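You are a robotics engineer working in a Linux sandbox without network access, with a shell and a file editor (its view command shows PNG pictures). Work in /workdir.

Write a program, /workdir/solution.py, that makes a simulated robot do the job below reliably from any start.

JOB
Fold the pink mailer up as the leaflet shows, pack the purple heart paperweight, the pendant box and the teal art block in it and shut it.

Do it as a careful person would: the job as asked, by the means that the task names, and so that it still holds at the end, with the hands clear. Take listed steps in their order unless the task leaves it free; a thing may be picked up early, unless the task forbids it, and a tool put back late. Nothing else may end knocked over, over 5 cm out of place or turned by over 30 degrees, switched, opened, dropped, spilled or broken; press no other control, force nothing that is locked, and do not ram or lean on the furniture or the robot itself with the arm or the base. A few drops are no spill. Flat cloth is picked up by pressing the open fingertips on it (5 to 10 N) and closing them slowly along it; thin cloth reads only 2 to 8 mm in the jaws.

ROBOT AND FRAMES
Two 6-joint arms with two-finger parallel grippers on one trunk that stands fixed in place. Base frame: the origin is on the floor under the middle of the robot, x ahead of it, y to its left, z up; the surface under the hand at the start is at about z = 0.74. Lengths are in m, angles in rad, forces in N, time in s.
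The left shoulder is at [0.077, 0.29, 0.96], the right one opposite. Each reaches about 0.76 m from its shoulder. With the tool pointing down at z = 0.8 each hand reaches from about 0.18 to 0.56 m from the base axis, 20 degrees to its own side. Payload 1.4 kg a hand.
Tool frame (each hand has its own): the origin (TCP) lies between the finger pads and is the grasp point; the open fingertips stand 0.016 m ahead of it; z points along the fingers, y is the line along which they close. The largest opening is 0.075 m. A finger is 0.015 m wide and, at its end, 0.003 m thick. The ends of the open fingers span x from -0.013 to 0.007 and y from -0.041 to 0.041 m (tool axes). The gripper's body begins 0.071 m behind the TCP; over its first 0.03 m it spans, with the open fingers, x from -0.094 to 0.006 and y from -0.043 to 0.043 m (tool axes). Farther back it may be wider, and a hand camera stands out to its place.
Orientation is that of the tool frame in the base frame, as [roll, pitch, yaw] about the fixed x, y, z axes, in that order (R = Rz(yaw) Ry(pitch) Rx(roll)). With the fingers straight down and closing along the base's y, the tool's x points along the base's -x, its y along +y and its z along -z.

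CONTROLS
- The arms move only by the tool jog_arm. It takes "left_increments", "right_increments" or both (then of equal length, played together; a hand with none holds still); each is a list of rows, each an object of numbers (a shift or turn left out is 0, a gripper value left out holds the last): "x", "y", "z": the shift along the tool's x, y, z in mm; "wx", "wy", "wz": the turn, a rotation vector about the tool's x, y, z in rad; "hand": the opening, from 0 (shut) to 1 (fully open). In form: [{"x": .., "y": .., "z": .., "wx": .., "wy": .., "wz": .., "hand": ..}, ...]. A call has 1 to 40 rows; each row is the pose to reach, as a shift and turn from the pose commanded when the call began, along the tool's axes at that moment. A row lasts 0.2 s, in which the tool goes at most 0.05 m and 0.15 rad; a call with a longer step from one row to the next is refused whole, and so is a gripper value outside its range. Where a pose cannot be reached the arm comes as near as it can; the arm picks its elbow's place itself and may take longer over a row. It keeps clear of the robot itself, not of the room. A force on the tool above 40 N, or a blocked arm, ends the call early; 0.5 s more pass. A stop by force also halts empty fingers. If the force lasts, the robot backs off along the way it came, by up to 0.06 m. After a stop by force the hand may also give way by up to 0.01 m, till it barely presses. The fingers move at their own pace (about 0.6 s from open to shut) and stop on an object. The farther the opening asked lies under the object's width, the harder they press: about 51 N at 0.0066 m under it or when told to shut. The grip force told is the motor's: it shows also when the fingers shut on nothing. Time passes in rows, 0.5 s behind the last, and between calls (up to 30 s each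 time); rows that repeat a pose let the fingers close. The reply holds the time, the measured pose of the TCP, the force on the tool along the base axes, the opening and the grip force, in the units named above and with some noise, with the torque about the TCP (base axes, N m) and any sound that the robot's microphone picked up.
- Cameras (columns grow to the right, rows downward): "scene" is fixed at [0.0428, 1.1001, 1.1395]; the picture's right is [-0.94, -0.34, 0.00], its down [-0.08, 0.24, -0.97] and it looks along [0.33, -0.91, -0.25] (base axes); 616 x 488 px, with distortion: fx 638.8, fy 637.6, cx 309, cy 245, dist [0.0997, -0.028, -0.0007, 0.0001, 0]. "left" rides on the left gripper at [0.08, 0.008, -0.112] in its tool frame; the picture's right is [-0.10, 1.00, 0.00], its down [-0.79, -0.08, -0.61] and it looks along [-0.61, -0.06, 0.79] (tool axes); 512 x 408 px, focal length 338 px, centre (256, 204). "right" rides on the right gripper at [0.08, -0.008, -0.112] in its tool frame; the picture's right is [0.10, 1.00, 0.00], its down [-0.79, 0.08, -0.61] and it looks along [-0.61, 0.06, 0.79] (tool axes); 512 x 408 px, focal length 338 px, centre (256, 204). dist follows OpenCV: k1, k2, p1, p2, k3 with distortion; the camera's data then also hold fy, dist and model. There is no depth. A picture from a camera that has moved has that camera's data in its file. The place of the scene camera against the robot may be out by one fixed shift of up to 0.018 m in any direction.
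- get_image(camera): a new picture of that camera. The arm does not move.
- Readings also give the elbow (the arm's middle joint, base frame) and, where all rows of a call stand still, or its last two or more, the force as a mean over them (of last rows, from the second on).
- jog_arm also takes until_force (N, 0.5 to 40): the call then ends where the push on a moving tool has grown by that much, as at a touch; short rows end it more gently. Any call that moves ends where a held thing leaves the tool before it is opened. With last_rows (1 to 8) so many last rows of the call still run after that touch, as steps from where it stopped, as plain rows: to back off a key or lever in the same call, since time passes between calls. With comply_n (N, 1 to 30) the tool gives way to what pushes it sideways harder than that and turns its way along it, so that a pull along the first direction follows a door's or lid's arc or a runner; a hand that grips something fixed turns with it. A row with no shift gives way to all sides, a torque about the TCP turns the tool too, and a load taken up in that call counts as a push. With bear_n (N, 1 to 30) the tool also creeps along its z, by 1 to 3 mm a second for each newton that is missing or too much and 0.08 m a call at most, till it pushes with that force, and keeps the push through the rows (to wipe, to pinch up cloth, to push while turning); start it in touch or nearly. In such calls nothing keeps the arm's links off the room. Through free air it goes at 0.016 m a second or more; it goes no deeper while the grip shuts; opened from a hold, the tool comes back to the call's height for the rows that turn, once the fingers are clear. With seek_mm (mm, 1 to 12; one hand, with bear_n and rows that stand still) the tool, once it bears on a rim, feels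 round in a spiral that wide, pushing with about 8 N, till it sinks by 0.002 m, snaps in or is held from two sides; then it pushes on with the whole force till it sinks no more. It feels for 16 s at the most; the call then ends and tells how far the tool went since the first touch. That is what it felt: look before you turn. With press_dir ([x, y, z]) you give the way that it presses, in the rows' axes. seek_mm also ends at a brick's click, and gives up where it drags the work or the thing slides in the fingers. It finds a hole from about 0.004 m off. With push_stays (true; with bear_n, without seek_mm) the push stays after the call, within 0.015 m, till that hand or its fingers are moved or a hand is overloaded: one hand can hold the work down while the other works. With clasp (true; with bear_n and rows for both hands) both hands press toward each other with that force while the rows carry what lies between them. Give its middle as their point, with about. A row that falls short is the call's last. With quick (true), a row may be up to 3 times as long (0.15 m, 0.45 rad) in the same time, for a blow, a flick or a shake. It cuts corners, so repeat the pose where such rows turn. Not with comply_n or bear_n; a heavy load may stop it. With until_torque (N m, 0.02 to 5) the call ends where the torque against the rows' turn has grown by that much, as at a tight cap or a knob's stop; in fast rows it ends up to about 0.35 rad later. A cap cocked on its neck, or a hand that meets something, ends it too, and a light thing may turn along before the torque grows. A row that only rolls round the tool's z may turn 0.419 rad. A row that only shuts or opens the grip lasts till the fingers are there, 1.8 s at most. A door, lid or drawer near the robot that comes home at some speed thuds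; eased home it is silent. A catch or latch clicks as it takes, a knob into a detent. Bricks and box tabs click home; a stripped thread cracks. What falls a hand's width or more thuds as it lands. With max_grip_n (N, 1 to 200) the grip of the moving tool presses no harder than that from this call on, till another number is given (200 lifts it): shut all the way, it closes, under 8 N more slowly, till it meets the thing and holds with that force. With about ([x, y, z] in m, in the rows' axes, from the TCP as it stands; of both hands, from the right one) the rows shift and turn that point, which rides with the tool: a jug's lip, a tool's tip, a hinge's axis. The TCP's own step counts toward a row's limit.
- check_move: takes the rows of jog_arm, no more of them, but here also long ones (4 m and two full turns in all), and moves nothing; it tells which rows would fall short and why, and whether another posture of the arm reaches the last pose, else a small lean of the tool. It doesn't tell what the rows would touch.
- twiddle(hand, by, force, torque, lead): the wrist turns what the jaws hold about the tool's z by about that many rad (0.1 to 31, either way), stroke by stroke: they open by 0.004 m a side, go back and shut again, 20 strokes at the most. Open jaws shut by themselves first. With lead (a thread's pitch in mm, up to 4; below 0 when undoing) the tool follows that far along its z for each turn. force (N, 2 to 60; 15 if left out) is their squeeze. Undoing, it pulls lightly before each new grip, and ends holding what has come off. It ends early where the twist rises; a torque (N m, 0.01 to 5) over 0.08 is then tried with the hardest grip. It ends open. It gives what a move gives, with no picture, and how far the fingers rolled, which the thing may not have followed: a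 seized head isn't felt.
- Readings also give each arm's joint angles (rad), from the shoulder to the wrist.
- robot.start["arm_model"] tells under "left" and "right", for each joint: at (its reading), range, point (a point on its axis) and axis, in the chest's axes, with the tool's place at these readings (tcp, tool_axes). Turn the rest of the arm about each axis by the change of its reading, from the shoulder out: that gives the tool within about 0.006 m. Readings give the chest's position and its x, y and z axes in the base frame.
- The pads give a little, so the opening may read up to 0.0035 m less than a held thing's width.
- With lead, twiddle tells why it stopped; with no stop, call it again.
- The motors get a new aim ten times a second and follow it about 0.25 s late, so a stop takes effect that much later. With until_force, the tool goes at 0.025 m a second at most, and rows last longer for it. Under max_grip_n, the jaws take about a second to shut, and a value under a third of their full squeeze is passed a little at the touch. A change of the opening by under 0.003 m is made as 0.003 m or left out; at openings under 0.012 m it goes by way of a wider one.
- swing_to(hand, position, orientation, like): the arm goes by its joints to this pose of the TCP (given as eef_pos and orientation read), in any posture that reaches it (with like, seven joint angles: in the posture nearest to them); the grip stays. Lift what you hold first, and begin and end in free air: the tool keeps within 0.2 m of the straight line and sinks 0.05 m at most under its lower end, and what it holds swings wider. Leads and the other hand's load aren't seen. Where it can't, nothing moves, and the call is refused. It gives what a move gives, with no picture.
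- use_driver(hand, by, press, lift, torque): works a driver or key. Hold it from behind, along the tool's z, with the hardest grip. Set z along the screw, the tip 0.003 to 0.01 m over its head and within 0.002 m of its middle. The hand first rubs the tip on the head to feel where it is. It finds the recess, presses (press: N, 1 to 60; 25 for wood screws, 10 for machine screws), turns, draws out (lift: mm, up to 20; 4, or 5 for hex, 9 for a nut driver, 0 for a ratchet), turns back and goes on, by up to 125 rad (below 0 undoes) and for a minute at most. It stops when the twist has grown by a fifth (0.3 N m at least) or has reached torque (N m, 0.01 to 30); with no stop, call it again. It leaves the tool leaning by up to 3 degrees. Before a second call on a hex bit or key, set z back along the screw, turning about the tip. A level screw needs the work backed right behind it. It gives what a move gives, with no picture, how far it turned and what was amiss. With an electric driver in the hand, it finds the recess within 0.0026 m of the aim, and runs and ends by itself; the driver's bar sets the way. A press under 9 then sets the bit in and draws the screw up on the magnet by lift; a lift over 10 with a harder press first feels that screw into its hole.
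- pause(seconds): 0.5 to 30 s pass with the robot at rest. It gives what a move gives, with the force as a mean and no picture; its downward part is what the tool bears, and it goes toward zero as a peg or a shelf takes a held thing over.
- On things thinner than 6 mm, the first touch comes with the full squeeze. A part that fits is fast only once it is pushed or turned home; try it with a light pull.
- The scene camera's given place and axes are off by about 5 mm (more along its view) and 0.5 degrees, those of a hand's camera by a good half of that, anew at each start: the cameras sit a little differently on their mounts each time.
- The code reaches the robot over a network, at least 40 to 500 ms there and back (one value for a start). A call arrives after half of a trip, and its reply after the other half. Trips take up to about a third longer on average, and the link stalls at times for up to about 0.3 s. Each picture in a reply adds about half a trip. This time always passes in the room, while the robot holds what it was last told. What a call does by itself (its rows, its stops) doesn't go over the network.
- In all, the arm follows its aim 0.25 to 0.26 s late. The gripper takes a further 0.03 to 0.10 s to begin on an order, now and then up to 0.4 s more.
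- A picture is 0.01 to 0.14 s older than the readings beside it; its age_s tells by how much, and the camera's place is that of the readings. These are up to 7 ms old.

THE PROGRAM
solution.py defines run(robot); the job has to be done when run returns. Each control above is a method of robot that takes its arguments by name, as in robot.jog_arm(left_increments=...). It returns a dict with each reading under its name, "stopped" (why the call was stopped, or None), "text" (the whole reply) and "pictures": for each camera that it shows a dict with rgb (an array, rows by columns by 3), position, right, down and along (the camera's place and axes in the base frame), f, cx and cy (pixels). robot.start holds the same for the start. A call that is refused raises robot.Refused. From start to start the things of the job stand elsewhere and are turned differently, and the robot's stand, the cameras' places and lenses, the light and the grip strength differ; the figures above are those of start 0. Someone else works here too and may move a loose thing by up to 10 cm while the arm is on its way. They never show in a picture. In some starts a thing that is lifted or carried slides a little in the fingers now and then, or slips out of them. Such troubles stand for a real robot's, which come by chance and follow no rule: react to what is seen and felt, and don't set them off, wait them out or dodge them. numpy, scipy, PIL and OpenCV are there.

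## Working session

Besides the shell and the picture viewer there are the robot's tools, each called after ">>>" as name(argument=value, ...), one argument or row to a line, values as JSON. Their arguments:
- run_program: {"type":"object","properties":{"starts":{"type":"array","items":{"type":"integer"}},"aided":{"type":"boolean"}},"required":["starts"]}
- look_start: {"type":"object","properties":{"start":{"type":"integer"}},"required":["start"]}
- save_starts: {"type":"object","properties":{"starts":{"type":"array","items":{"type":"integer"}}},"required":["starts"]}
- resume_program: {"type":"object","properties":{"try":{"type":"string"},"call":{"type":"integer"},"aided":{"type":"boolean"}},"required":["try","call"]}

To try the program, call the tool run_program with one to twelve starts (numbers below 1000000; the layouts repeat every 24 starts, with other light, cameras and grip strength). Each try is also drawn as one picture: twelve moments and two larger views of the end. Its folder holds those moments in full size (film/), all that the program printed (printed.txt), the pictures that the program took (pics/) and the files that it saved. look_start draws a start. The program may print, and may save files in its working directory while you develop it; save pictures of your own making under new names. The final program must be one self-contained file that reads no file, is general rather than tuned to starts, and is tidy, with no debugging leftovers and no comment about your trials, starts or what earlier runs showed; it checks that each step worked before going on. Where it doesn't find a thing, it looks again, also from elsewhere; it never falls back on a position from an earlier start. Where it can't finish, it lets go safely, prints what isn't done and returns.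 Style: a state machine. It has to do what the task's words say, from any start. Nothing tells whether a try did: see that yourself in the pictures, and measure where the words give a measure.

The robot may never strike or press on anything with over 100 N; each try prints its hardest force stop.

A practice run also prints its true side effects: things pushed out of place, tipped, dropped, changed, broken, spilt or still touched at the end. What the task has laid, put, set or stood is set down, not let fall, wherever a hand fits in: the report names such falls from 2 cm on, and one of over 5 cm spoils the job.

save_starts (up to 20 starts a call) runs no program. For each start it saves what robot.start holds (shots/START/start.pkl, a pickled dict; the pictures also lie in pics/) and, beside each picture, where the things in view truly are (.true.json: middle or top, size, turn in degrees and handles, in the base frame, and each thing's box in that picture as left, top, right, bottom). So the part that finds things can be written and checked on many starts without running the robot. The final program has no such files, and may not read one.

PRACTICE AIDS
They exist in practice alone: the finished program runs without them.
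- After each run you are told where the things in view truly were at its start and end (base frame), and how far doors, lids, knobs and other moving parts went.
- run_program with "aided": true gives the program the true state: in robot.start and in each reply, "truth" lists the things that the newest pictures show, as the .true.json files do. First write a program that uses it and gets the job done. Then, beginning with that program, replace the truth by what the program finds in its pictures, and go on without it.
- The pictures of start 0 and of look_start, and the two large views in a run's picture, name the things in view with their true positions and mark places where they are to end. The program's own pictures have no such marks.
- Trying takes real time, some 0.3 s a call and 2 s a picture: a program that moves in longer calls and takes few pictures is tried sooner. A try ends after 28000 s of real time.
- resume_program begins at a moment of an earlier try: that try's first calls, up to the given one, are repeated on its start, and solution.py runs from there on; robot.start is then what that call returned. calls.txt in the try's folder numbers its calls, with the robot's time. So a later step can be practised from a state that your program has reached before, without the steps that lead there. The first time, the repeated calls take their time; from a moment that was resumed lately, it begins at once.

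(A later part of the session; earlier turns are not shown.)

```bash
cd /workdir; cat s/arm.py; cat d/j1.py d/dev0.py; cat mk.py; cat tr.sh
```

```text
TABLE = 0.74
DOWN = np.diag([-1., 1., -1.])
MOUNT = {'left': pose(rot([-.49651, -.54713, 1.60107]), [.0801, .0078, -.1115]),
         'right': pose(rot([-.53319, -.48349, 1.41522]), [.0801, -.0078, -.1108])}


class Failure(Exception):
    """A step could not be done."""


class Slipped(Failure):
    """What the fingers held has left them."""


class Arm:
    """One arm with the errors of its joints, base and camera mount."""
    SAG = np.array([0, .04, .03, .58, .7, 0]) * DEG
    MASS = np.array([1.25, .85, .46, .35, .55])
    STIFFNESS = np.array([300., 280., 200., 16., 14., 9.])
    SPREAD = np.r_[np.array([.5, .5, .6, 4, 1.8, 1.8]) * DEG,
                   [.7 * DEG, .7 * DEG, .3 * DEG], [.012, .018, .005],
                   [.5 * DEG] * 3, [.0035] * 3]

    def __init__(self, start, side):
        self.side = side
        self.chain = Chain(start, side)
        self.error = np.zeros(18)
        self.cast = colour_cast(start['pictures'][side])
        self.q = self.chain.at.copy()
        self.aim_q = self.q.copy()
        self.aim = read_pose(start, side)
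        self.hand = 1.
        self.read(start)
        self.goal = self.tool()

    def read(self, reply):
        self.q = self.chain.ik(read_pose(reply, self.side), np.array(reply[self.side + '_joint angles'])[Chain.USED])[0]
        self.gap, self.squeeze = reply[self.side + '_finger_gap'], reply[self.side + '_finger_force']
        self.force = np.array(reply.get(self.side + '_mean force', reply[self.side + '_force']))

    def sag(self, q):
        T, points, axes = self.chain.frames(q)
        centres = np.vstack([(points[1:5] + points[2:]) / 2, apply(T, [-.044, 0, -.095])])
        torque = np.zeros(6)
        for j in range(1, 5):
            lever = self.MASS[j - 1:] @ (centres[j - 1:] - points[j])
            torque[j] = 9.81 * (axes[j, 1] * lever[0] - axes[j, 0] * lever[1])
        return self.SAG * torque

    def base(self, error):
        shoulder = self.chain.point[1]
        R = rot(error[6:9])
        return pose(R, shoulder - R @ shoulder + error[9:12])

    def tool(self, q=None, error=None, sag=None):
        """True pose of the tool at these joint readings."""
        q = self.q if q is None else q
        error = self.error if error is None else error
        sag = self.sag(q) if sag is None else sag
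        return self.base(error) @ self.chain.fk(q + error[:6] + sag)

    def mount(self, error=None):
        error = self.error if error is None else error
        return MOUNT[self.side] @ pose(rot(error[12:15]), error[15:18])

    def solve(self, goal, q=None):
        """Joint readings at which the tool truly has this pose, and by how much (m) it falls short."""
        q = self.aim_q if q is None else q
        shift = self.error[:6] + self.sag(q)
        for _ in range(2):
            q = self.chain.ik(inv(self.base(self.error)) @ goal, q, shift)[0]
            shift = self.error[:6] + self.sag(q)
        got = self.tool(q)
        return q, np.linalg.norm(got[:3, 3] - goal[:3, 3]) + .1 * np.linalg.norm(rotvec(got[:3, :3].T @ goal[:3, :3]))

    def give(self, q, push):
        """How far the joints give way when the fingertips push with this force."""
        T, points, axes = self.chain.frames(q)
        return np.cross(axes, apply(T, [0, 0, .016]) - points) @ push * (1 / self.STIFFNESS + self.SAG)

    def loaded(self):
        """True pose of the tool, with what the links give under the present push."""
        return self.tool(self.q + (self.q - self.aim_q) * self.SAG * self.STIFFNESS)


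class Rig:
    """Both arms, moved in true poses."""

    def __init__(self, robot):
        self.robot = robot
        self.arms = {side: Arm(robot.start, side) for side in SIDES}
        self.clicks = 0

    def __getitem__(self, side):
        return self.arms[side]

    def take(self, reply):
        """Note what a reply tells. A call that ends early resets both commanded poses."""
        trouble = reply['stopped'] or next((line for line in reply['text'].splitlines() if 'out of reach' in line), None)
        self.clicks += any('heard' in line and 'click' in line for line in reply['text'].splitlines())
        for arm in self.arms.values():
            arm.read(reply)
            if trouble:
                arm.aim, arm.aim_q, arm.goal = arm.chain.fk(arm.q), arm.q, arm.tool()
        return trouble

    def pause(self, seconds):
        self.take(self.robot.pause(seconds=seconds))

    def swing(self, side, q):
        """Move through free air to these joints; this also renews the commanded pose."""
        arm = self[side]
        T = arm.chain.fk(q)
        try:
            reply = self.robot.swing_to(hand=side, position=T[:3, 3].tolist(), like=np.insert(q, 2, 0).tolist(),
                                        orientation=Rot.from_matrix(T[:3, :3]).as_euler('xyz').tolist())
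        except self.robot.Refused as refusal:
            raise Failure(str(refusal))
        arm.aim, arm.aim_q, arm.goal = T, np.array(q), arm.tool(q)
        trouble = self.take(reply)
        if trouble:
            raise Failure(trouble)

    def renew(self):
        """After a stop the commanded poses are known only roughly: command the present ones."""
        for side, arm in self.arms.items():
            with suppress(Failure):
                self.swing(side, arm.q)

    def shortened(self, rows):
        """The same rows, equal in number for both arms, with the long ones cut up."""
        result, last = {side: [] for side in rows}, {side: self[side].aim_q for side in rows}
        for k in range(max(len(steps) for steps in rows.values())):
            goals = {side: steps[min(k, len(steps) - 1)] for side, steps in rows.items()}
            parts = 1
            for side, (q, _, _) in goals.items():
                fk = self[side].chain.fk
                step = inv(fk(last[side])) @ fk(last[side] + (q - last[side]) / 10)
                parts = max(parts, 1 + int(10 * max(np.linalg.norm(step[:3, 3]) / .04, np.linalg.norm(rotvec(step[:3, :3])) / .125)))
            for side, (q, hand, goal) in goals.items():
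                result[side] += [(last[side] + (q - last[side]) * (n + 1) / parts, hand, goal) for n in range(parts)]
                last[side] = q
        return result

    def play(self, rows, **options):
        """Play rows of (joints, opening, true pose) for one or both arms."""
        rows = self.shortened(rows)
        for first in range(0, len(next(iter(rows.values()))), 40):
            call = {}
            for side, steps in rows.items():
                back = inv(self[side].aim)
                call[side + '_increments'] = []
                for q, hand, _ in steps[first:first + 40]:
                    step = back @ self[side].chain.fk(q)
                    values = np.r_[step[:3, 3] * 1000, rotvec(step[:3, :3]), hand]
                    call[side + '_increments'].append(dict(zip(('x', 'y', 'z', 'wx', 'wy', 'wz', 'hand'), values.tolist())))
            try:
                reply = self.robot.jog_arm(**call, **options)
            except self.robot.Refused as refusal:
                raise Failure(str(refusal))
            for side, steps in rows.items():
                arm = self[side]
                arm.aim_q, arm.hand, arm.goal = steps[first:first + 40][-1]
                arm.aim = arm.chain.fk(arm.aim_q)
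            trouble = self.take(reply)
            if trouble:
                self.renew()
                raise Slipped(trouble) if 'left the tool' in trouble else Failure(trouble)

import zlib, time, traceback
STOP = '@STOP@'
FILM = False
def snapshot(J):
    return dict(place=J.mailer.place, angles=J.mailer.angles, tipped=J.mailer.tipped, items=[(i.frame, i.packed) for i in J.items], table=zlib.compress((J.packer.table > 0).tobytes()),
                tries=dict(J.tries), clicks_before=J.clicks_before, calibrated=J.calibrated, left=len(J.plan))
def load_job(J, st):
    J.mailer.place = np.array(st['place']); J.mailer.angles |= st['angles']; J.mailer.tipped = st.get('tipped', 0)
    if 'items' not in st:
        J.calibrated = True; J.rig.clicks = 2; return
    for i, (f, p) in zip(J.items, st['items']): i.frame, i.packed = f, p
    J.packer.table = np.frombuffer(zlib.decompress(st['table']), bool).reshape(J.packer.table.shape).astype('f4')
    J.tries = Counter(st['tries']); J.clicks_before = st.get("clicks_before", Counter()); J.calibrated = st['calibrated']; J.plan = J.plan[-st['left']:]
class Done(Exception): pass
def short(n):
    for a, b in (('the ', ''), ('purple heart paperweight', 'heart'), (' art block', ''), (' box', ''), (' out of way', ''), (' to work place', ''), (' wall', ''), ('fold ', ''), ('stand ', ''), (' up', ''), (' in', ''), (' over', '')): n = n.replace(a, b)
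    return n.replace(' ', '_')
_run = Survey.run
def _srun(self):
    try: return _run(self)
    finally: self.rig.robot.note('survey', len(self.sightings), np.round(getattr(self, 'misfits', []), 0), [np.round(self.rig[s].error / Arm.SPREAD, 1) for s in SIDES])
Survey.run = _srun
LOGS = []
def run(robot):
    if RESUME: rig, st = restore(robot); L = rig.robot
    else: L = Log(robot)
    LOGS.append(L); J = Job(L)
    if RESUME: J.rig.arms.update(rig.arms); J.rig.clicks = rig.clicks; J.folder.__init__(J.rig, J.mailer); J.packer.__init__(J.rig, J.mailer, J.items); J.plan = J.make_plan(); J.hands = J.folder.right, J.folder.left; load_job(J, st)
    L.rig = J.rig; L.mailer = J.mailer; seq = []
    if FILM: L.film = lambda sides, w: ['scene'] if not w.endswith('.rest.go') else []
    def step(state):
        name = short(state.name); tag = name + str(J.tries[state.name] + 1)
        mark(J.rig, tag, **snapshot(J))
        if STOP and re.search(STOP, tag): raise Done
        seq.append(name); t0 = time.process_time(); Job.step(J, state); m = J.mailer
        L.note('BELIEF', np.round(m.place / [.001, .001, DEG]), ' '.join(f'{k}={v:.0f}' for k, v in m.angles.items() if abs(v) > 3 and abs(v - 90) > 3), f'tip={m.tipped:.0f}',
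               [None if i.frame is None else np.round(place_of(i.frame) / [.001, .001, DEG]).astype(int).tolist() + ['P'] * i.packed for i in J.items], f'cpu {time.process_time() - t0:.0f}')
    J.step = step
    try: J.run()
    except Done: pass
    except Exception: print(traceback.format_exc()[-900:])
    finally:
        mark(J.rig, 'end', **snapshot(J)); L.lines.append('SEQ ' + ' '.join(seq)); L.save()
import re


import pickle, base64, sys, copy
np.set_printoptions(precision=3, suppress=True, linewidth=200)
SHORT = {'front wall': 'F', 'back wall': 'B', 'lid': 'lid', 'tuck flap': 'tuck', 'left front ear': 'feL', 'right front ear': 'feR', 'left back ear': 'beL', 'right back ear': 'beR',
         'left outer wall': 'oL', 'right outer wall': 'oR', 'left wall top': 'tL', 'right wall top': 'tR', 'left inner wall': 'iL', 'right inner wall': 'iR', 'left lid wing': 'wL', 'right lid wing': 'wR'}
NAME = dict(F='front', B='back', lid='lid', tuck='tuck', **{a + t: b + t for a, b in dict(fe='front ear', be='back ear', o='outer', t='top', i='inner', w='wing').items() for t in 'LR'})
HIDE = {'<lambda>', 'go', '_srun', 'call', 'play', 'follow', 'run', 'wrapped', '<listcomp>', '<genexpr>', '<module>', 'main', 'step'}
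class Log:
    def __init__(self, robot, base=0):
        self.r = robot; self.start = robot.start; self.Refused = robot.Refused; self.log = [('start', {}, robot.start)]; self.n = base; self.last = robot.start; self.marks = {}
        self.lines = []; self.known = {}; self.shown = {}; self.rig = None; self.mailer = None; self.film = None; self.M = None
    def note(self, *a):
        self.lines.append('      # ' + ' '.join(str(x) for x in a))
    def __getattr__(self, name):
        def call(**k):
            f = sys._getframe(1); names = []
            while f is not None and f.f_globals is globals():
                if f.f_code.co_name not in HIDE: names.append(f.f_code.co_name)
                f = f.f_back
            self.n += 1
            r = getattr(self.r, name)(**k); self.log.append((name, k, r)); self.last = r; r['n'] = self.n; r['where'] = '.'.join(names[::-1][-4:])
            s = f"{self.n:4d} {r.get('clock', 0) or 0:5.0f} {r['where']}"
            for t in r.get('truth', []):
                if 'now' in t and t['name'].startswith('pink mailer '): self.known[SHORT[t['name'][12:]]] = t['now']
                if t['name'][:4] in ('purp', 'pend', 'teal'):
                    v = (*np.round(np.array(t['centre']) * 1e3).astype(int).tolist(), t['yaw'], t['tilt']); o = self.shown.get(t['name'][:4])
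                    if o is None or np.abs(np.subtract(v, o)).max() > 1: s += f" {t['name'][:4]}={v}"; self.shown[t['name'][:4]] = v
                if t['name'] == 'pink mailer': self.M = (*t['centre'][:2], t['yaw'], t['tilt'])
            ch = {n: v for n, v in self.known.items() if abs(v - self.shown.get(n, 0)) > 1.5}; self.shown.update(ch)
            s += ' | ' + ' '.join(f'{n}={v:.0f}' for n, v in ch.items())
            if self.M and self.M != self.shown.get('M'): s += f' M={self.M[0]*1e3:.0f},{self.M[1]*1e3:.0f},{self.M[2]:.0f},t{self.M[3]}'; self.shown['M'] = self.M
            if name == 'get_image' and self.rig:
                r['arms'] = {sd: dict(cast=a.cast, error=a.error.copy(), q=a.q.copy(), gap=a.gap) for sd, a in self.rig.arms.items()}; r['known'] = dict(self.known); r['M'] = self.M
                if self.mailer: r['belief'] = (self.mailer.place.copy(), dict(self.mailer.angles))
            if any('heard' in l for l in r['text'].split('\n')): s += ' ' + ' '.join(l for l in r['text'].split('\n') if 'heard' in l)
            if r['stopped']: s += ' STOP ' + r['stopped']; print('STOP', self.n, r['where'], r['stopped'][:90])
            self.lines.append(s); self.moved = [sd for sd in SIDES if sd + '_increments' in k or k.get('hand') == sd]
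            return r
        return call
    def save(self):
        pickle.dump(self.log, open('log.pkl', 'wb')); pickle.dump(self.marks, open('marks.pkl', 'wb')); open('trace.txt', 'w').write('\n'.join(self.lines) + '\n')

def _wrap():
    play = Rig.play
    def wrapped(self, rows, **o):
        L = self.robot; L.rig = self
        try: play(self, rows, **o)
        finally:
            M = L.mailer.frame if L.mailer else np.eye(4)
            for sd in rows:
                a = self[sd]; p = apply(inv(M) @ a.loaded(), [.003, 0, .016]); g = apply(inv(M) @ a.goal, [.003, 0, .016])
                L.lines[-1] += f" |{sd[0]} {np.round(p * 1e3).astype(int)} d{np.round((p - g) * 1e3).astype(int)} g{a.gap * 1e3:.1f}/{L.last.get(sd + '_finger_force', 0):.0f} F{np.linalg.norm(a.force):.0f}"
            if L.film:
                for c in L.film(list(rows), L.last.get('where', '')): L.get_image(camera=c); L.lines.pop() if L.lines[-1].endswith('| ') else None
    Rig.play = wrapped
_wrap()

def mark(rig, name, **state):
    r = rig.robot
    r.marks[name] = dict(n=r.n, start={k: v for k, v in r.start.items() if k not in ('pictures', 'truth')} | {'pictures': {s: {'rgb': np.zeros((4, 4, 3), 'u1')} for s in SIDES}}, clicks=rig.clicks, known=dict(r.known), M=r.M,
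                         arms={s: dict(cast=a.cast, error=a.error, aim=a.aim, aim_q=a.aim_q, hand=a.hand, q=a.q, gap=a.gap, force=a.force, goal=a.goal) for s, a in rig.arms.items()}, state=pickle.loads(pickle.dumps(state)))
    r.lines.append(f'MARK {name} {r.n}')

def restore(robot):
    m = pickle.loads(base64.b64decode(RESUME)); robot = Log(robot, m['n']); robot.start = {'pictures': {s: {'rgb': np.zeros((4, 4, 3), 'u1')} for s in SIDES}} | m['start']; rig = Rig(robot); robot.rig = rig
    robot.known = dict(m.get('known', {})); robot.M = m.get('M'); rig.clicks = m.get('clicks', 0)
    for s in SIDES:
        rig[s].__dict__.update(m['arms'][s])
        if 'goal' not in m['arms'][s]: rig[s].goal = rig[s].tool(rig[s].aim_q)
    return rig, m['state']

def angles_known(rig):
    return {NAME[k]: v for k, v in rig.robot.known.items()}
#!/usr/bin/env python3
# mk.py exp [run mark]   |  mk.py final
import sys, glob, pickle, base64, os
ORDER=['kin','arm','card','hand','vision','calib','track','items','rest','fold','lid','pack','job']
s=''.join(open(f'/workdir/s/{p}.py').read() for p in ORDER if os.path.exists(f'/workdir/s/{p}.py'))
open('/workdir/lib.py','w').write(s)
if sys.argv[1]=='lib': sys.exit()
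if sys.argv[1]!='final':
    s+=open('/workdir/d/dev0.py').read()
    if len(sys.argv)>2:
        r=sys.argv[2]; d=sorted(glob.glob(f'/workdir/runs/{int(r):03d}_*' if r.isdigit() else f'/workdir/runs/{r}*'))[0]; m=pickle.load(open(d+'/marks.pkl','rb'))[sys.argv[3]]
        s+=f"\nRESUME = {base64.b64encode(pickle.dumps(m))!r}\n"; print('resume',os.path.basename(d),m['n'])
    else: s+="\nRESUME = None\n"
    s+=open(f'/workdir/d/{sys.argv[1]}.py').read().replace('@STOP@',os.environ.get('STOP','')).replace('FILM = False','FILM = '+os.environ.get('FILM','False'))
compile(s,'solution.py','exec'); open('/workdir/solution.py','w').write(s)
#!/bin/bash
# tr.sh run start [from-mark-regex to-mark-regex]
f=runs/$(printf %03d $1)_start$2/trace.txt
if [ -z "$3" ]; then grep -E 'MARK|BELIEF|STOP|heard|SEQ|survey' $f | sed -E 's/ +/ /g' | cut -c1-200; else
awk "/MARK $3/{p=1} p{print} p&&/MARK ${4:-zzz}/{if(n++>0||\"$3\"!=\"${4:-zzz}\")exit}" $f | grep -v 'inspect.look | $\|pause | $' | sed -E 's/right_back_ear\.|raise_back_wall\.|<lambda>\.|lock_side\.|side_wall\.|front_ear\.|stand_up\.//g; s/ +/ /g' | cut -c1-${W:-170}; fi
```

```bash
cd /workdir; W=190 ./tr.sh 78 0 shut_lid1 end | head -70; cat s/track.py
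```

```text
MARK shut_lid1 452
 453 940 borne_on | |r [ 83 -14 86] d[-1 -2 2] g60.1/0 F2
 454 942 borne_on | |r [ 84 -12 65] d[0 0 1] g60.1/0 F3
 455 943 borne_on.bear | |r [ 81 -12 65] d[-3 0 1] g60.1/0 F16
 456 945 borne_on.bear | |r [ 80 -12 66] d[-4 0 2] g60.1/0 F18
 457 949 shut | |l [ 1 54 187] d[ 1 -2 4] g48.9/0 F1
 458 957 shut | lid=65 tuck=116 wR=112 |l [ 1 -26 84] d[1 3 5] g33.4/2 F5
 459 960 shut | lid=80 tuck=98 wR=96 |l [ 6 -41 67] d[ 6 14 12] g68.3/1 F8
 460 961 shut | |l [ 6 -40 66] d[ 6 15 11] g68.5/1 F9
 461 963 shut | |l [-74 -62 105] d[-1 0 -3] g68.0/0 F1
 462 966 shut.rest | |l [-166 -81 215] d[0 0 0] g75.0/0 F1
 463 968 borne_on | |r [134 -32 133] d[ 0 0 -1] g60.1/0 F1
 464 971 inspect.rest | |r [163 -83 215] d[-1 1 0] g75.0/0 F1
 465 972 inspect.rest | |l [-166 -81 215] d[0 0 0] g75.0/0 F1
 # BELIEF [423. 0. -89.] lid=82 topR=82 innerR=98 wingR=99 topL=81 innerL=97 wingL=140 tip=0 [[400, 27, -179, 'P'], [452, -22, 95, 'P'], [405, -28, -4, 'P']] cpu 4
MARK shut_lid2 467
 468 981 borne_on | |r [ 83 -14 85] d[-1 -2 1] g61.3/0 F1
 469 982 borne_on | |r [ 83 -13 66] d[-1 -1 2] g61.3/0 F3
 470 984 borne_on.bear | |r [ 81 -12 65] d[-3 0 1] g61.3/0 F15
 471 985 borne_on.bear | |r [ 80 -12 65] d[-4 0 1] g61.3/0 F19
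 472 987 borne_on | |r [100 -12 76] d[-1 0 1] g61.3/0 F0
 473 989 borne_on | |r [ 84 -12 88] d[-1 0 2] g61.3/0 F1
 474 990 borne_on | |r [ 85 -13 65] d[ 0 -1 0] g61.3/0 F3
 475 992 borne_on.bear | |r [ 84 -13 65] d[-1 -1 0] g61.3/0 F17
 476 993 borne_on.bear | |r [ 83 -13 65] d[-2 -1 0] g61.3/0 F19
 477 1000 shut | |l [ -1 -39 70] d[-1 -2 0] g42.0/0 F2
 478 1008 shut | |l [ 0 -18 89] d[ 0 11 10] g35.7/0 F3
 479 1013 shut | lid=82 |l [ 0 -37 67] d[ 0 -1 0] g41.8/0 F1
 480 1014 withdraw.free | M=413,3,-89,t0 |r [ 82 -14 66] d[-1 -1 0] g61.3/0 F2
 481 1016 withdraw.free | |r [141 -14 102] d[ 0 -1 -2] g61.3/0 F0
 482 1017 withdraw.free | |l [ 0 -37 67] d[0 0 0] g41.8/0 F1
 483 1019 withdraw.free | |l [-57 -59 100] d[ 0 1 -1] g41.8/0 F1
 484 1020 withdraw | |r [142 -13 220] d[ 1 0 -3] g61.3/0 F1
 485 1022 withdraw.park.swing.swing | 
 486 1024 withdraw | |l [-56 -59 219] d[ 1 0 -1] g41.8/0 F0
 487 1025 withdraw.park.swing.swing | 
 488 1028 inspect.rest | |r [165 -85 215] d[ 1 -1 0] g75.0/0 F2
 489 1031 inspect.rest | |l [-168 -80 215] d[-1 -2 0] g74.8/0 F2
 # BELIEF [424. -0. -89.] lid=84 topR=82 innerR=98 wingR=122 topL=81 innerL=97 wingL=141 tip=0 [[400, 27, -179, 'P'], [452, -22, 95, 'P'], [405, -28, -4, 'P']] cpu 5
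MARK end 491


SLABS = [np.vstack([np.c_[panel[3], np.full(len(panel[3]), z)] for z in (0, THICK)]) for panel in PANELS.values()]


class Sketch:
    """A view, made ready for comparing it with drawings of the mailer."""

    def __init__(self, view, shrink):
        def small(image):
            return cv2.resize(image.astype('f4'), None, fx=1 / shrink, fy=1 / shrink, interpolation=cv2.INTER_AREA)

        self.to_camera = inv(view.camera())
        self.f, self.centre = view.f / shrink, (view.centre + .5) / shrink - .5
        free = view.free()
        self.pink = small(view.pink & free)
        self.evidence = self.pink - small(view.foreign & free)
        self.shade = small(np.log(view.rgb[..., 0] + 5))
        self.shade -= (self.shade * self.pink).sum() / (self.pink.sum() + 1)
        steps = [np.abs(np.diff(self.shade, axis=axis)) for axis in (0, 1)]
        free = small(free) > .9
        self.edges = [(np.minimum(step / .15, 1) - .35) * seen for step, seen in zip(steps, (free[1:] & free[:-1], free[:, 1:] & free[:, :-1]))]
        rows, columns = self.pink.shape
        self.rays = (np.arange(columns) - self.centre[0]) / self.f, (np.arange(rows)[:, None] - self.centre[1]) / self.f
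        self.shrink = shrink

    def draw(self, poses):
        """Which panel shows in each pixel."""
        drawing, nearness = np.zeros(self.pink.shape, 'u1'), np.zeros(self.pink.shape, 'f4')
        for label, (T, slab) in enumerate(zip(self.to_camera @ poses, SLABS), 1):
            points = apply(T, slab)
            near = 1 / np.maximum(points[:, 2], .02)
            pixels = points[:, :2] * near[:, None] * self.f + self.centre
            low, high = np.maximum(pixels.min(0), 0).astype(int), np.minimum(pixels.max(0) + 2, drawing.shape[::-1]).astype(int)
            if (high <= low).any():
                continue
            box = np.s_[low[1]:high[1], low[0]:high[0]]
            aside = pixels - pixels.mean(0)
            corners = ((pixels - low - .8 * aside / (np.hypot(*aside.T)[:, None] + .1)) * 16).astype('i4')
            normal, distance = T[:3, 2], T[:3, 2] @ points[[0, -1]].mean(0)
            patch = np.zeros(drawing[box].shape, 'u1')
            cv2.fillConvexPoly(patch, cv2.convexHull(corners), label, shift=4)
            plane = (normal[0] * self.rays[0][box[1]] + normal[1] * self.rays[1][box[0]] + normal[2]) / (distance + 1e-9)
            plane = np.clip(plane, near.min(), near.max())
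            shown = (patch > 0) & (plane > nearness[box])
            drawing[box][shown], nearness[box][shown] = patch[shown], plane[shown]
        return drawing

    def match(self, poses, labels):
        """How well a drawing covers the pink, explains its shades and follows its edges (in full-size pixels)."""
        drawing = self.draw(poses)
        inside = np.flatnonzero(drawing)
        faces, pink = drawing.ravel()[inside], self.pink.ravel()[inside]
        counts, sums = np.bincount(faces, pink), np.bincount(faces, pink * self.shade.ravel()[inside])
        area = self.evidence.ravel()[inside].sum() + 2 * (sums ** 2 / (counts + 3)).sum()
        drawing = cv2.LUT(drawing, labels)
        edges = self.edges[0][drawing[1:] != drawing[:-1]].sum() + self.edges[1][drawing[:, 1:] != drawing[:, :-1]].sum()
        return area * self.shrink ** 2 + 3 * edges * self.shrink


def match(sketches, mailer):
    poses, labels = mailer.poses(), np.arange(256, dtype='u1')
    for k, name in enumerate(CREASES, 2):
        if abs(mailer.angles[name]) < 20:
            labels[k] = labels[list(PANELS).index(PANELS[name][0]) + 1]
    return sum(sketch.match(poses, labels) for sketch in sketches)


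def spread(*names, over=range(-16, 130, 8)):
    return {name: [{name: angle} for angle in over] for name in names}


SHAPES = {**spread('front', 'back', over=range(0, 110, 6)),
          **spread(*[name + tag for name in ('front ear', 'back ear', 'wing') for tag in 'LR']),
          'tipped': [{'back': angle, 'tipped': tipped} for angle in range(0, 60, 6) for tipped in (0, angle)],
          'lid': [{'lid': lid, 'tuck': tuck} for lid in range(-30, 91, 10) for tuck in range(-15, 106, 15)],
          **{'side' + tag: [{'outer' + tag: outer, 'top' + tag: .45 * curl, 'inner' + tag: .55 * curl}
                            for outer in range(0, 91, 10) for curl in range(0, 181, 20)] for tag in 'LR'}}
SLIDES = [{'x': 1}, {'y': 1}, {'yaw': .5}, {'x': .7, 'y': .7}, {'x': .7, 'y': -.7}, {'y': 1, 'yaw': .5}, {'y': 1, 'yaw': -.5}]
SWAYS = [{'back': 1, 'tipped': 1}, {'back': 1, 'lid': -1.5}, {'lid': 1, 'tuck': -2.5}] + [
    {a + tag: 2, b + tag: -2} for a, b in (('outer', 'top'), ('top', 'inner')) for tag in 'LR']
JUMPS = [[{'x': x, 'y': y} for x in range(-96, 97, 32) for y in range(-96, 97, 32)], [{'yaw': yaw} for yaw in range(-48, 49, 12)]]


def moved(state, step, size=1.):
    return state | {name: state[name] + size * value for name, value in step.items()}


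def climb(score, state, steps, sizes):
    """Better the state along each of the steps in turn, at sizes that grow smaller."""
    best = score(state)
    for size in sizes:
        for step in steps:
            start = best
            for way in (size, -size):
                while (value := score(moved(state, step, way))) > best:
                    best, state = value, moved(state, step, way)
                if best > start:
                    break
    return state


def track(views, mailer, parts, hoped):
    """The mailer as the views show it. Only its place and the named parts may have changed, at best to the hoped angles."""
    coarse, fine = ([Sketch(view, shrink) for view in views] for shrink in (4, 2))
    loose = sorted({name for part in parts for name in SHAPES[part][0]})
    bends = [{name: 1.5} for name in loose] + [step for step in SWAYS if set(step) <= set(loose)]
    before = dict(zip(('x', 'y', 'yaw'), mailer.place / [.001, .001, DEG]), tipped=mailer.tipped, **mailer.angles)

    def as_mailer(state):
        return Mailer([state['x'] / 1000, state['y'] / 1000, state['yaw'] * DEG], {name: state[name] for name in CREASES}, max(state['tipped'], 0))

    def fit(guess):
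        def scorer(sketches):
            return lambda state: match(sketches, as_mailer(state)) - 120 * sum(min(abs(state[name] - guess[name]) / 25, 1) for name in loose)

        score, state = scorer(coarse), guess
        for jumps in JUMPS:
            state = max((moved(state, jump) for jump in jumps), key=score)
        for sizes in ((16, 8, 4, 2), (8, 4, 2)):
            state = climb(score, state, SLIDES, sizes)
            for part in parts:
                state = max([state] + [state | shape for shape in SHAPES[part]], key=score)
        return as_mailer(climb(scorer(fine), state, SLIDES + bends, (4, 2, 1, 1, .5)))

    return max((fit(guess) for guess in [before | hoped] + [before] * bool(hoped)), key=lambda found: match(fine, found))
```

```bash
cd /workdir; cat s/card.py; cat tmp/f1.py; cat tmp/r1.py
```

```text
# The mailer's frame: origin under the middle of its floor, x along the long side, y towards the lid.
THICK = .003
HALF_X, HALF_Y, WALL = .0882, .0515, .058


def mirrored(points):
    return [(-x, y) for x, y in reversed(points)]


def build_panels():
    """For each panel: its parent, a point on its crease, the crease's axis and its outline in the flat blank (mm)."""
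    def whole(half):
        return half + mirrored(half)

    ear = [(85, 53.8), (126.5, 54.3), (131.3, 58.5), (131, 93.2), (108, 106.5), (85, 107.8)]
    panels = {
        'floor': (None, (0, 0), (1, 0), whole([(88.2, -51.5), (88.2, 51.5)])),
        'front': ('floor', (0, -51.5), (-1, 0), whole([(.1, -99.5), (6.2, -101.5), (9.6, -105.5), (10.5, -110), (85, -110), (85, -51.5)])),
        'back': ('floor', (0, 51.5), (1, 0), whole([(85, 51.5), (85, 109.4)])),
        'lid': ('back', (0, 109.4), (1, 0), whole([(77, 109.4), (77, 208.5)])),
        'tuck': ('lid', (0, 208.5), (1, 0), whole([(73.4, 208.5), (73.3, 243), (71.2, 248.9), (68.2, 253.4), (61.6, 258.8), (56, 261.7)]))}
    for tag, g in (('R', 1), ('L', -1)):
        side = {
            'front ear': ('front', 85, [(x, -y) for x, y in reversed(ear)]),
            'back ear': ('back', 85, ear),
            'outer': ('floor', 88.2, [(88.2, -53.3), (146.4, -53.3), (146.4, 53.3), (88.2, 53.3)]),
            'top': ('outer' + tag, 146.4, [(146.4, -49.2), (153.2, -49.2), (153.2, 49.2), (146.4, 49.2)]),
            'inner': ('top' + tag, 153.2, [(153.2, -49.2), (210.5, -46.2), (210.5, 46.2), (153.2, 49.2)]),
            'wing': ('lid', 77, [(77, 111.5), (88.6, 114), (100.3, 121.3), (110.5, 131.7), (119.3, 143.5), (125.6, 154.7), (125.5, 186.7), (77, 203.5)])}
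        for name, (parent, x, outline) in side.items():
            panels[name + tag] = (parent, (g * x, 0), (0, -g), outline if g > 0 else mirrored(outline))
    return {name: (parent, np.array([*point, 1.5]) / 1000, np.array([*axis, 0.]), np.array(outline) / 1000)
            for name, (parent, point, axis, outline) in panels.items()}


PANELS = build_panels()
CREASES = list(PANELS)[1:]


def panel_poses(angles):
    """Where each panel of the flat blank has gone, in the mailer's frame (angles in degrees)."""
    poses = {None: np.eye(4)}
    for name, (parent, point, axis, _) in PANELS.items():
        poses[name] = poses[parent] @ hinge(point, axis, angles.get(name, 0.) * DEG)
    return poses


def flat_rim(step=.004):
    """Points on the rim of the flat blank, with their outward normals."""
    outlines = [panel[3].astype('f4') for panel in PANELS.values()]
    points, normals = [], []
    for outline in outlines:
        for a, b in zip(outline, np.roll(outline, -1, 0)):
            count = int(np.linalg.norm(b - a) / step + .5)
            normal = unit([b[1] - a[1], a[0] - b[0]])
            for p in a + (np.arange(count)[:, None] + .5) / max(count, 1) * (b - a):
                probe = tuple((p + .004 * normal).tolist())
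                if all(cv2.pointPolygonTest(o, probe, True) < -.002 for o in outlines):
                    points.append([*p, THICK])
                    normals.append([*normal, 0])
    return np.array(points), np.array(normals)


RIM, RIM_NORMAL = flat_rim()


def on_table(x, y, yaw):
    return pose(rot([0, 0, yaw]), [x, y, TABLE])


def place_of(T):
    return np.array([T[0, 3], T[1, 3], bearing(T[:3, 0])])


def rolled(tag):
    """Angles of the creases about a side wall that is rolled over the ears."""
    return {'outer' + tag: 90, 'top' + tag: 81, 'inner' + tag: 98, 'front ear' + tag: 90, 'back ear' + tag: 90, 'front': 90, 'back': 90}


OPEN_BOX = rolled('L') | rolled('R')
WORK_PLACE = np.array([.412, 0, -90 * DEG])


class Mailer:
    """What is known of the mailer: its place (x, y, yaw) and the angles of its creases (degrees)."""

    def __init__(self, place, angles=None, tipped=0.):
        self.place, self.tipped = np.array(place, float), tipped
        self.angles = dict.fromkeys(PANELS, 0.) | (angles or {})

    @property
    def frame(self):
        return on_table(*self.place)

    @property
    def astray(self):
        """The shift and turn that would bring it to the work place."""
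        x, y, yaw = WORK_PLACE - self.place
        return np.array([x, y, wrapped(yaw)])

    @property
    def is_box(self):
        return self.angles['outerL'] > 70

    def panel(self, name, angles=None):
        """Pose of a panel in the mailer's frame, with some creases at other angles."""
        return panel_poses(self.angles | (angles or {}))[name]

    def poses(self):
        """Poses of all panels in the base frame."""
        tipped = hinge([0, HALF_Y, 0], [-1, 0, 0], self.tipped * DEG)
        return self.frame @ tipped @ np.array(list(panel_poses(self.angles).values())[1:])
# f1.py run_dir first last [step crop] : scene film crops
import sys,pickle,numpy as np,cv2,glob
from tools_mont import mont
d=glob.glob(f'/workdir/runs/{sys.argv[1]}*')[0]; L=pickle.load(open(d+'/log.pkl','rb')); a,b=int(sys.argv[2]),int(sys.argv[3]); step=int(sys.argv[4]) if len(sys.argv)>4 else 1
cams=sys.argv[5].split(',') if len(sys.argv)>5 else ['scene']
P=[(r['n'],c,p) for n,k,r in L[1:] if a<=r['n']<=b for c,p in r.get('pictures',{}).items() if c in cams][::step]
ims=[]
for n,c,p in P:
    im=np.ascontiguousarray(p['rgb'][...,::-1])
    if c=='scene':
        v=np.array([.42,0,.82])-p['position']; u=p['cx']+p['f']*(v@p['right'])/(v@p['along']); w=p['cy']+p['f']*(v@p['down'])/(v@p['along'])
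        x0,y0=int(max(u-100,0)),int(max(w-90,0)); im=cv2.resize(im[y0:y0+160,x0:x0+200],(512,408),interpolation=cv2.INTER_CUBIC)
    ims.append(im)
mont(ims,min(3,len(ims)),'tmp/m1.png',1,[str(p[0]) for p in P]); print(len(P))
from lib import *
import pickle
st=pickle.load(open('shots/0/start.pkl','rb'))
arm=Arm(st,'left')
def poses(mailer):
    def tips(lid, tuck):
        return [tip_on(name, mailer, 0, y, 0, {'lid': lid, 'tuck': tuck}) for name, y in (('lid', 182), ('tuck', 238))]
    return tips
rng=np.random.default_rng(0)
for side_lean,low in ((45,-15),(45,-8),(45,0),(55,-15),(55,-8),(35,-8)):
  for lift in (0,.02,.045):
    res=[]
    for dx in (-.02,0,.02):
      for dy in (-.02,.02):
        for yaw in (-98,-90,-82):
          for lid,tuck in ((-8,55),(0,65),(12,60)):
            m=Mailer([.412+dx,dy,yaw*DEG],OPEN_BOX)
            on_lid,on_tuck=poses(m)(lid,tuck); span=on_lid-on_tuck
            slope,gap=max(np.arctan2(span[2],span[1]),low*DEG),np.linalg.norm(span)
            turn=rot(X*slope); T=hand_pose(on_tuck,turn@lean(X,side_lean),turn@Y,TIP+[0,-gap/2,0])
            q,short=arm.solve(m.frame@shift(lift*UP)@T,arm.chain.at)
            mar=np.abs(q[:,None]-arm.chain.range).min(1)/DEG
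            res.append((short*1e3,*mar))
    res=np.array(res); print(side_lean,low,lift,'fail',(res[:,0]>4).mean().round(2),'max short',res[:,0].max().round(1),'min margins',res[:,1:].min(0).round(0),'median',np.median(res[:,1:],0).round(0))
```

```bash
cd /workdir; W=150 ./tr.sh 78 7 roll_right_side1 roll_right_side2 | tail -28; W=150 ./tr.sh 78 7 roll_left_side1 roll_left_side2 | head -48; cat s/vision.py | head -75
```

```text
 514 1102 seat | |l [-85 -14 26] d[-1 -2 0] g2.7/9 F2
 515 1104 seat | |l [-84 -13 11] d[ 0 -1 2] g3.0/6 F6
 516 1106 seat.free | |l [-85 -12 11] d[-1 0 0] g3.0/5 F1
 517 1107 seat.free.grip | |l [-85 -13 10] d[-1 -1 -1] g23.0/0 F1
 518 1109 seat.free | |l [-85 -45 71] d[ 0 0 -2] g23.0/0 F1
 519 1113 borne_on | M=424,6,-88,t0 |l [-76 -18 83] d[ 0 -3 0] g20.0/0 F1
 520 1115 borne_on | |l [-78 -18 60] d[-2 -3 -2] g20.0/0 F2
 521 1116 borne_on.bear | feL=85 |l [-78 -20 57] d[-2 -5 -5] g19.8/0 F14
 522 1118 borne_on.bear | M=423,6,-88,t0 |l [-78 -21 57] d[-2 -6 -5] g19.8/0 F19
 524 1122 borne_on | |l [-127 -35 130] d[-1 0 -2] g20.0/0 F2
 525 1126 seat | |l [-84 -14 25] d[-2 -2 -1] g40.0/0 F3
 526 1128 seat.free | M=424,6,-88,t0 |l [-86 -17 23] d[-2 -3 -2] g40.0/0 F2
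 527 1130 seat.free | |l [-84 -47 85] d[ 1 -1 -3] g40.0/0 F1
 528 1133 rest | |l [-168 -72 215] d[1 0 0] g75.0/0 F1
 529 1135 free | |r [87 12 37] d[ 2 -1 -1] g8.8/38 F1
 530 1136 free.grip | |r [86 12 38] d[ 1 -1 0] g28.8/0 F1
 531 1138 free | |r [ 84 -39 84] d[-2 0 -1] g28.8/0 F1
 532 1141 inspect.rest | |r [163 -79 215] d[1 1 0] g74.5/0 F2
 533 1142 inspect.rest | |l [-168 -72 215] d[1 0 0] g75.0/0 F1
 # BELIEF [419. -1. -88.] front=94 topR=77 innerR=101 front earL=84 back earL=94 outerL=8 topL=76 innerL=20 tip=0 [[294, 239, -155], [598, 221, 81], [
 536 1148 withdraw.free | |r [163 -81 215] d[0 0 0] g74.5/0 F0
 537 1149 withdraw.free | |l [-167 -72 214] d[0 0 0] g75.0/0 F1
 538 1150 withdraw | |r [162 -81 219] d[-1 1 -1] g74.5/0 F2
 539 1152 withdraw.park.swing.swing | 
 540 1153 withdraw | |l [-167 -72 219] d[ 0 0 -1] g75.0/0 F2
 541 1154 withdraw.park.swing.swing | 
MARK end 541
SEQ find_mailer find_things_to_pack move_heart move_pendant slide_blank front left_back_ear back right_back_ear right_front_ear left_front_ear roll_ri
MARK roll_left_side1 281
 282 591 pinch | |r [ 85 -35 78] d[ 0 -1 1] g35.0/0 F1
 283 593 pinch | |r [86 9 36] d[ 1 -1 0] g35.0/0 F2
 284 595 pinch.grip | M=417,6,-89,t0 |r [85 9 36] d[ 0 -1 0] g8.8/37 F1
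 285 599 roll | |l [-238 -11 14] d[-1 1 0] g0.0/38 F1
 286 600 roll | M=416,5,-88,t7 |r [90 10 36] d[0 0 0] g8.8/37 F3
 287 602 roll | M=417,5,-88,t7 |l [-196 -13 14] d[ 0 -1 -1] g0.0/38 F1
 288 604 roll | oL=8 tL=4 iL=4 M=417,5,-89,t1 |r [84 11 36] d[-1 1 0] g8.8/37 F14
 289 607 roll | oL=81 tL=7 iL=6 M=418,5,-89,t1 |l [-93 -13 108] d[-2 -1 -2] g0.0/38 F2
 290 612 roll | oL=90 tL=90 iL=73 beL=93 feL=90 M=418,5,-89,t0 |l [-80 -6 25] d[4 6 8] g20.0/11 F18
 291 614 seat.squeeze | tL=70 iL=110 beL=90 M=418,4,-89,t0 |l [-82 -6 26] d[0 6 0] g8.5/34 F1
 293 618 seat | |l [-83 -6 26] d[1 6 0] g8.5/34 F3
 294 620 seat | |l [-83 -6 26] d[1 6 0] g8.5/33 F2
 295 621 seat | |l [-83 -6 26] d[1 6 0] g8.5/34 F2
 296 623 seat | M=419,4,-89,t0 STOP stopped in row 4 (left hand): the force on the tool changed by as much as was asked; the commanded pose now lies o
 297 624 seat.renew.swing | 
 298 625 seat.renew.swing | |l [-84 -6 26] d[0 0 0] g8.5/34 F1
 299 626 seat.free | |l [-84 -6 26] d[0 0 0] g8.5/34 F1
 300 627 seat.free.grip | iL=96 |l [-84 -6 26] d[0 0 0] g28.8/1 F1
 301 629 seat.free | oL=52 tL=50 iL=65 M=418,5,-88,t0 |l [-83 -39 86] d[ 0 0 -2] g28.5/0 F2
 302 634 borne_on | |l [-75 -16 84] d[ 1 -1 2] g19.5/0 F2
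 303 636 borne_on | tL=52 iL=68 |l [-74 -15 65] d[2 0 2] g19.5/0 F4
 304 637 borne_on.bear | tL=48 iL=73 |l [-73 -18 64] d[ 3 -3 2] g19.5/0 F19
 305 638 borne_on.bear | beL=92 feL=93 |l [-73 -18 64] d[ 3 -3 2] g19.5/0 F18
 306 640 seat.pause | beL=94 feL=95
 307 642 borne_on | iL=65 B=90 |l [-127 -35 131] d[-1 0 -2] g19.5/0 F2
 308 648 seat | oL=14 tL=78 iL=85 beL=92 feL=92 M=426,-4,-91,t1 |l [-89 -14 27] d[-7 -2 1] g39.8/0 F3
 309 650 seat.squeeze | tL=68 iL=87 feL=89 M=424,2,-91,t1 |l [-83 -14 26] d[-1 -2 0] g2.0/52 F3
 310 652 seat.squeeze.pause | M=424,1,-91,t1
 311 654 seat | |l [-84 -14 26] d[ 0 -2 0] g2.7/10 F3
 312 656 seat | tR=80 oL=12 tL=57 iL=78 M=424,1,-90,t1 |l [-83 -10 13] d[1 2 4] g2.7/12 F15
 313 657 seat.free | M=424,2,-90,t1 |l [-83 -10 14] d[0 0 1] g2.7/11 F2
 314 658 seat.free.grip | oL=13 tL=46 iL=63 |l [-82 -10 13] d[0 0 0] g22.7/0 F1
 315 660 seat.free | F=91 oL=21 iL=61 M=424,2,-90,t0 |l [-82 -43 73] d[ 1 0 -2] g22.7/0 F1
 316 665 borne_on | M=423,3,-90,t0 |l [-75 -16 84] d[ 1 -1 2] g19.8/0 F1
 317 666 borne_on | |l [-77 -17 60] d[-1 -2 -2] g19.8/0 F2
 318 668 borne_on.bear | iR=101 oL=19 feL=85 |l [-78 -19 58] d[-2 -4 -4] g19.5/0 F13
 319 669 borne_on.bear | |l [-77 -21 58] d[-1 -6 -4] g19.5/0 F19
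 321 673 borne_on | M=421,3,-90,t0 |l [-127 -35 130] d[-1 0 -2] g19.8/0 F1
 322 678 seat | oL=14 tL=45 M=421,4,-89,t0 |l [-83 -14 27] d[-1 -2 1] g39.8/0 F1
 323 680 seat.squeeze | oL=21 feL=90 M=421,3,-89,t0 |l [-84 -13 26] d[-2 -1 0] g2.0/52 F2
 325 684 seat | |l [-84 -13 26] d[ 0 -1 0] g2.7/9 F2
 326 686 seat | |l [-84 -13 26] d[ 0 -1 0] g2.7/9 F2
 327 688 seat | |l [-83 -12 11] d[1 0 2] g3.0/5 F8
 328 689 seat.free | |l [-84 -12 11] d[-1 0 0] g3.0/6 F2
 329 690 seat.free.grip | oL=16 tL=42 iL=59 |l [-83 -12 11] d[0 0 1] g22.7/0 F1
 330 692 seat.free | oL=21 |l [-82 -44 71] d[ 1 0 -2] g23.0/0 F1
 331 696 borne_on | M=420,3,-89,t0 |l [-75 -15 83] d[1 0 1] g20.0/0 F2


FINGER = np.array([(5, 0, 16), (5, 3, 16), (6, 0, -60), (6, 24, -58), (-15, 0, 0), (-95, 0, -52), (-95, 20, -60)]) / 1000
PALM = np.array([(x, y, z) for x in (-94, 8) for y in (-75, 75) for z in (-60, -85)]) / 1000
CELL = .005
GRID = np.stack(np.meshgrid(np.arange(-.1, 1., CELL), np.arange(-.65, .65, CELL), [TABLE]), -1)[:, :, 0]


def chroma(rgb):
    """Logarithms of red over green and of green over blue."""
    logs = np.log(cv2.GaussianBlur(rgb.astype('f4'), (0, 0), 1.) + 3)
    return logs[..., :2] - logs[..., 1:]


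def colour_cast(picture):
    """How far a camera's colours are off, judged by the blue table top."""
    off = chroma(picture['rgb']) - [-.15, -.07]
    table = (np.abs(off).max(2) < .1) & (picture['rgb'].max(2) > 80)
    return np.median(off[table], 0) if table.sum() > 2000 else np.zeros(2)


class View:
    """A picture of a hand camera, with the joint readings at which it was taken."""

    def __init__(self, picture, arm):
        self.arm, self.gap = arm, arm.gap
        self.f, self.centre = picture['f'], np.array([picture['cx'], picture['cy']])
        axes = Rot.from_matrix(np.array([picture['right'], picture['down'], picture['along']]).T).as_matrix()
        self.q = arm.chain.ik(pose(axes, picture['position']) @ inv(MOUNT[arm.side]), arm.q)[0]
        self.sag = arm.sag(self.q)
        self.rgb = cv2.GaussianBlur(picture['rgb'].astype('f4'), (0, 0), .7)
        self.red, self.yellow = np.moveaxis(chroma(picture['rgb']) - arm.cast, 2, 0)
        self.bright = self.rgb.max(2)
        self.pink = (self.red > .17) & (self.red < 1.1) & (self.yellow > -.13) & (self.yellow < .1 + .2 * self.red) & (self.bright > 45)
        self.blue = (self.red < -.04) & (self.red > -.33) & (self.yellow < .05) & (self.yellow > -.25) & (self.bright > 45)
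        self.foreign = ~self.pink & (self.bright > 45) & ((self.red < .06) | (self.yellow > .25 + .2 * self.red))

    def free(self):
        """Where the camera sees past its own gripper."""
        mask = np.ones(self.bright.shape, 'u1')
        for part in [PALM] + [(FINGER + [0, self.gap / 2, 0]) * [1, sign, 1] for sign in (1, -1)]:
            cv2.fillConvexPoly(mask, cv2.convexHull(self.pixels(apply(inv(self.arm.mount()), part)).astype('i4')), 0)
        return cv2.erode(mask, np.ones((5, 5))) > 0

    def camera(self, error=None):
        return self.arm.tool(self.q, error, self.sag) @ self.arm.mount(error)

    def pixels(self, points):
        """Pixels of points in the camera's frame."""
        return points[..., :2] / np.maximum(points[..., 2:], 1e-3) * self.f + self.centre

    def project(self, points):
        return self.pixels(apply(inv(self.camera()), points))

    def from_above(self, image, height=0.):
        """An image of this view, laid out on the table's grid as it would lie at this height."""
        local = apply(inv(self.camera()), GRID + height * UP)
        return (sample(image.astype('f4'), self.pixels(local)) * (local[..., 2] > .05)).astype('f4')


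def sample(image, pixels, outside=0.):
    return map_coordinates(image, [pixels[..., 1], pixels[..., 0]], order=1, cval=outside, output=float)


def find_blank(view):
    """Rough place (x, y, yaw) of the flat blank on the table, and how well it matches."""
    half, evidence = 56, view.from_above(view.pink.astype('f4') - view.blue)
    best = (-np.inf, None)
    for yaw in np.arange(0, 360, 4) * DEG:
        shape = np.zeros((2 * half + 1,) * 2, 'u1')
        for panel in PANELS.values():
            corners = panel[3] @ rot([0, 0, yaw])[:2, :2].T / CELL + half
            cv2.fillPoly(shape, [np.round(corners).astype('i4')], 1)
        kernel = 2. * shape - cv2.dilate(shape, np.ones((11, 11)))
        score = cv2.filter2D(evidence, -1, kernel.astype('f4'), borderType=cv2.BORDER_CONSTANT) / shape.sum()
```

```bash
cd /workdir; cat runs/078_start2/printed.txt | cut -c1-200 | head; ./tr.sh 78 2 | head -30; cat tmp/p5.py; cat tmp/i6.py; cat tmp/ed.py
```

```text
Trying to move the pendant box out of the way: the left hand cannot reach [0.559 0.091 0.873]
Trying to move the pendant box out of the way: the left hand cannot reach [0.559 0.091 0.873]
Trying to move the pendant box out of the way: the left hand cannot reach [0.559 0.091 0.873]
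Trying to move the pendant box out of the way: the left hand cannot reach [0.559 0.091 0.873]
Trying to move the pendant box out of the way: the left hand cannot reach [0.559 0.091 0.873]
Trying to move the pendant box out of the way: the left hand cannot reach [0.559 0.091 0.873]
Stopped: could not move the pendant box out of the way. Not done: stand the front wall up; fold the left back ear in; stand the back wall up; fold the right back ear in; fold the right front ear in; f
MARK find_mailer1 0
 # survey 19 [2. 4. 5. 6. 3. 5. 2. 2. 4. 7. 3. 2. 3. 3. 3. 3. 6. 2. 2.] [array([ 0.5, 0.5, -0.2, -0.7, 1.2, 0.3, 0.2, -1.3, -0.3, -0.8, -0. , 0.5, 0.6, -0.2, -0. , -0.2, 0.1, 1.4]), array([ 0.1, 0.9, 
 # BELIEF [ 333. -9. -104.] tip=0 [None, None, None] cpu 5
MARK find_things_to_pack1 46
 # BELIEF [ 332. -7. -104.] tip=0 [[400, 281, 87], [579, 110, -146], [362, -285, -145]] cpu 2
MARK move_heart1 70
 # BELIEF [ 332. -7. -104.] tip=0 [[512, 280, 87], [579, 110, -146], [362, -285, -145]] cpu 1
MARK move_pendant1 92
 # BELIEF [ 332. -8. -104.] tip=0 [[512, 280, 87], [579, 110, -146], [362, -285, -145]] cpu 1
MARK move_pendant2 103
 # BELIEF [ 332. -8. -104.] tip=0 [[512, 280, 87], [579, 110, -146], [362, -285, -145]] cpu 1
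MARK move_pendant3 113
 # BELIEF [ 332. -8. -104.] tip=0 [[512, 280, 87], [579, 110, -146], [362, -285, -145]] cpu 1
MARK move_pendant4 125
 # BELIEF [ 332. -8. -104.] tip=0 [[512, 280, 87], [579, 110, -146], [362, -285, -145]] cpu 1
MARK move_pendant5 136
 # BELIEF [ 332. -8. -104.] tip=0 [[512, 280, 87], [579, 110, -146], [362, -285, -145]] cpu 1
MARK move_pendant6 146
 # BELIEF [ 332. -8. -104.] tip=0 [[512, 280, 87], [579, 110, -146], [362, -285, -145]] cpu 1
MARK end 163
SEQ find_mailer find_things_to_pack move_heart move_pendant move_pendant move_pendant move_pendant move_pendant move_pendant
from ld import *
import zlib
t=Try(sys.argv[1],sys.argv[2]); mk=t.marks[sys.argv[3]]; st=mk['state']
class R: start=t.start
rig=Rig(R)
for s in SIDES: rig[s].__dict__.update(mk['arms'][s])
m=Mailer(st['place'],st['angles']); items=make_items(); P=Packer(rig,m,items)
for i,(f,p) in zip(items,st['items']): i.frame,i.packed=f,p
P.table=np.frombuffer(zlib.decompress(st['table']),bool).reshape(P.table.shape).astype('f4')
it=items[int(sys.argv[4])]; mv=P.clearing_move(it); print(mv.hand.side,mv.grasp.tilt)
for s in np.linspace(0,1,9):
    F=shift(.024*UP)@blend(it.frame,mv.goal,s); T=F@mv.grasp.pose; q,sh=mv.hand.arm.solve(T,mv.hand.arm.chain.at)
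    print(np.round(F[:3,3],3),round(bearing(F[:3,:3]@mv.grasp.heading)/DEG),'cam',np.round(apply(T,BODY[-2,:3]),3),np.round(q/DEG), np.round(mv.hand.arm.chain.frames(q)[1][3:],3).tolist())
# false positives / misses over all inspect+peek views of runs
from ld import *
from multiprocessing import Pool
cv2.setNumThreads(1)
def one(a):
    t=Try(*a); out=[]; T={}; st={}
    ns=sorted(t.pics)
    for i,n in enumerate(ns):
        c,rep=t.pics[n]; T.update(t.truth(n))
        if c=='scene' or 'tour' in rep['where'] or 'sight' in rep['where']: continue
        v=t.view(n); m=t.mailer(n); w=rep['where'].split('.')[-2]
        if w=='inspect':
            later=[k for k,mk in t.marks.items() if mk['n']>=n]; s=t.marks[min(later,key=lambda k:t.marks[k]['n'])]['state']; m=Mailer(s['place'],s['angles'],s['tipped'])
        for it,o,per,off in zip(make_items(),(45,90,0),(360,180,90),(.0089,0,0)):
            q,P=it.seen_in(v,m); tr=T.get(it.name)
            if P is None or q<.3 or tr is None: continue
            c0=np.array(tr['centre'][:2])+off*np.array([-np.sin(tr['yaw']*DEG),np.cos(tr['yaw']*DEG)]); dy=(bearing(P[:3,0])/DEG-tr['yaw']-o+per/2)%per-per/2
            e=np.round((P[:2,3]-c0)*1e3).astype(int)
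            if w=='peek' or np.abs(e).max()>15 or (abs(dy)>15 and q>.55): out.append(f'{n}{w[:4]} {it.name[:2]}{q:.2f}{e}{dy:.0f}')
    return f'{a}: '+' | '.join(out)
r=int(sys.argv[1])
with Pool(2) as p:
    for s in p.imap(one,[(r,int(k)) for k in sys.argv[2:]]): print(s[:900])
def sub(f, a, b, n=1):
    p=f'/workdir/s/{f}.py' if '/' not in f else '/workdir/'+f; s=open(p).read(); assert s.count(a)>=1, (f,a); assert n==0 or s.count(a)==n, (f,a,s.count(a)); open(p,'w').write(s.replace(a,b))
def between(f, a, b, new):
    p=f'/workdir/s/{f}.py'; s=open(p).read(); i=s.index(a); j=s.index(b,i) if b else len(s); open(p,'w').write(s[:i]+new+s[j:])
```

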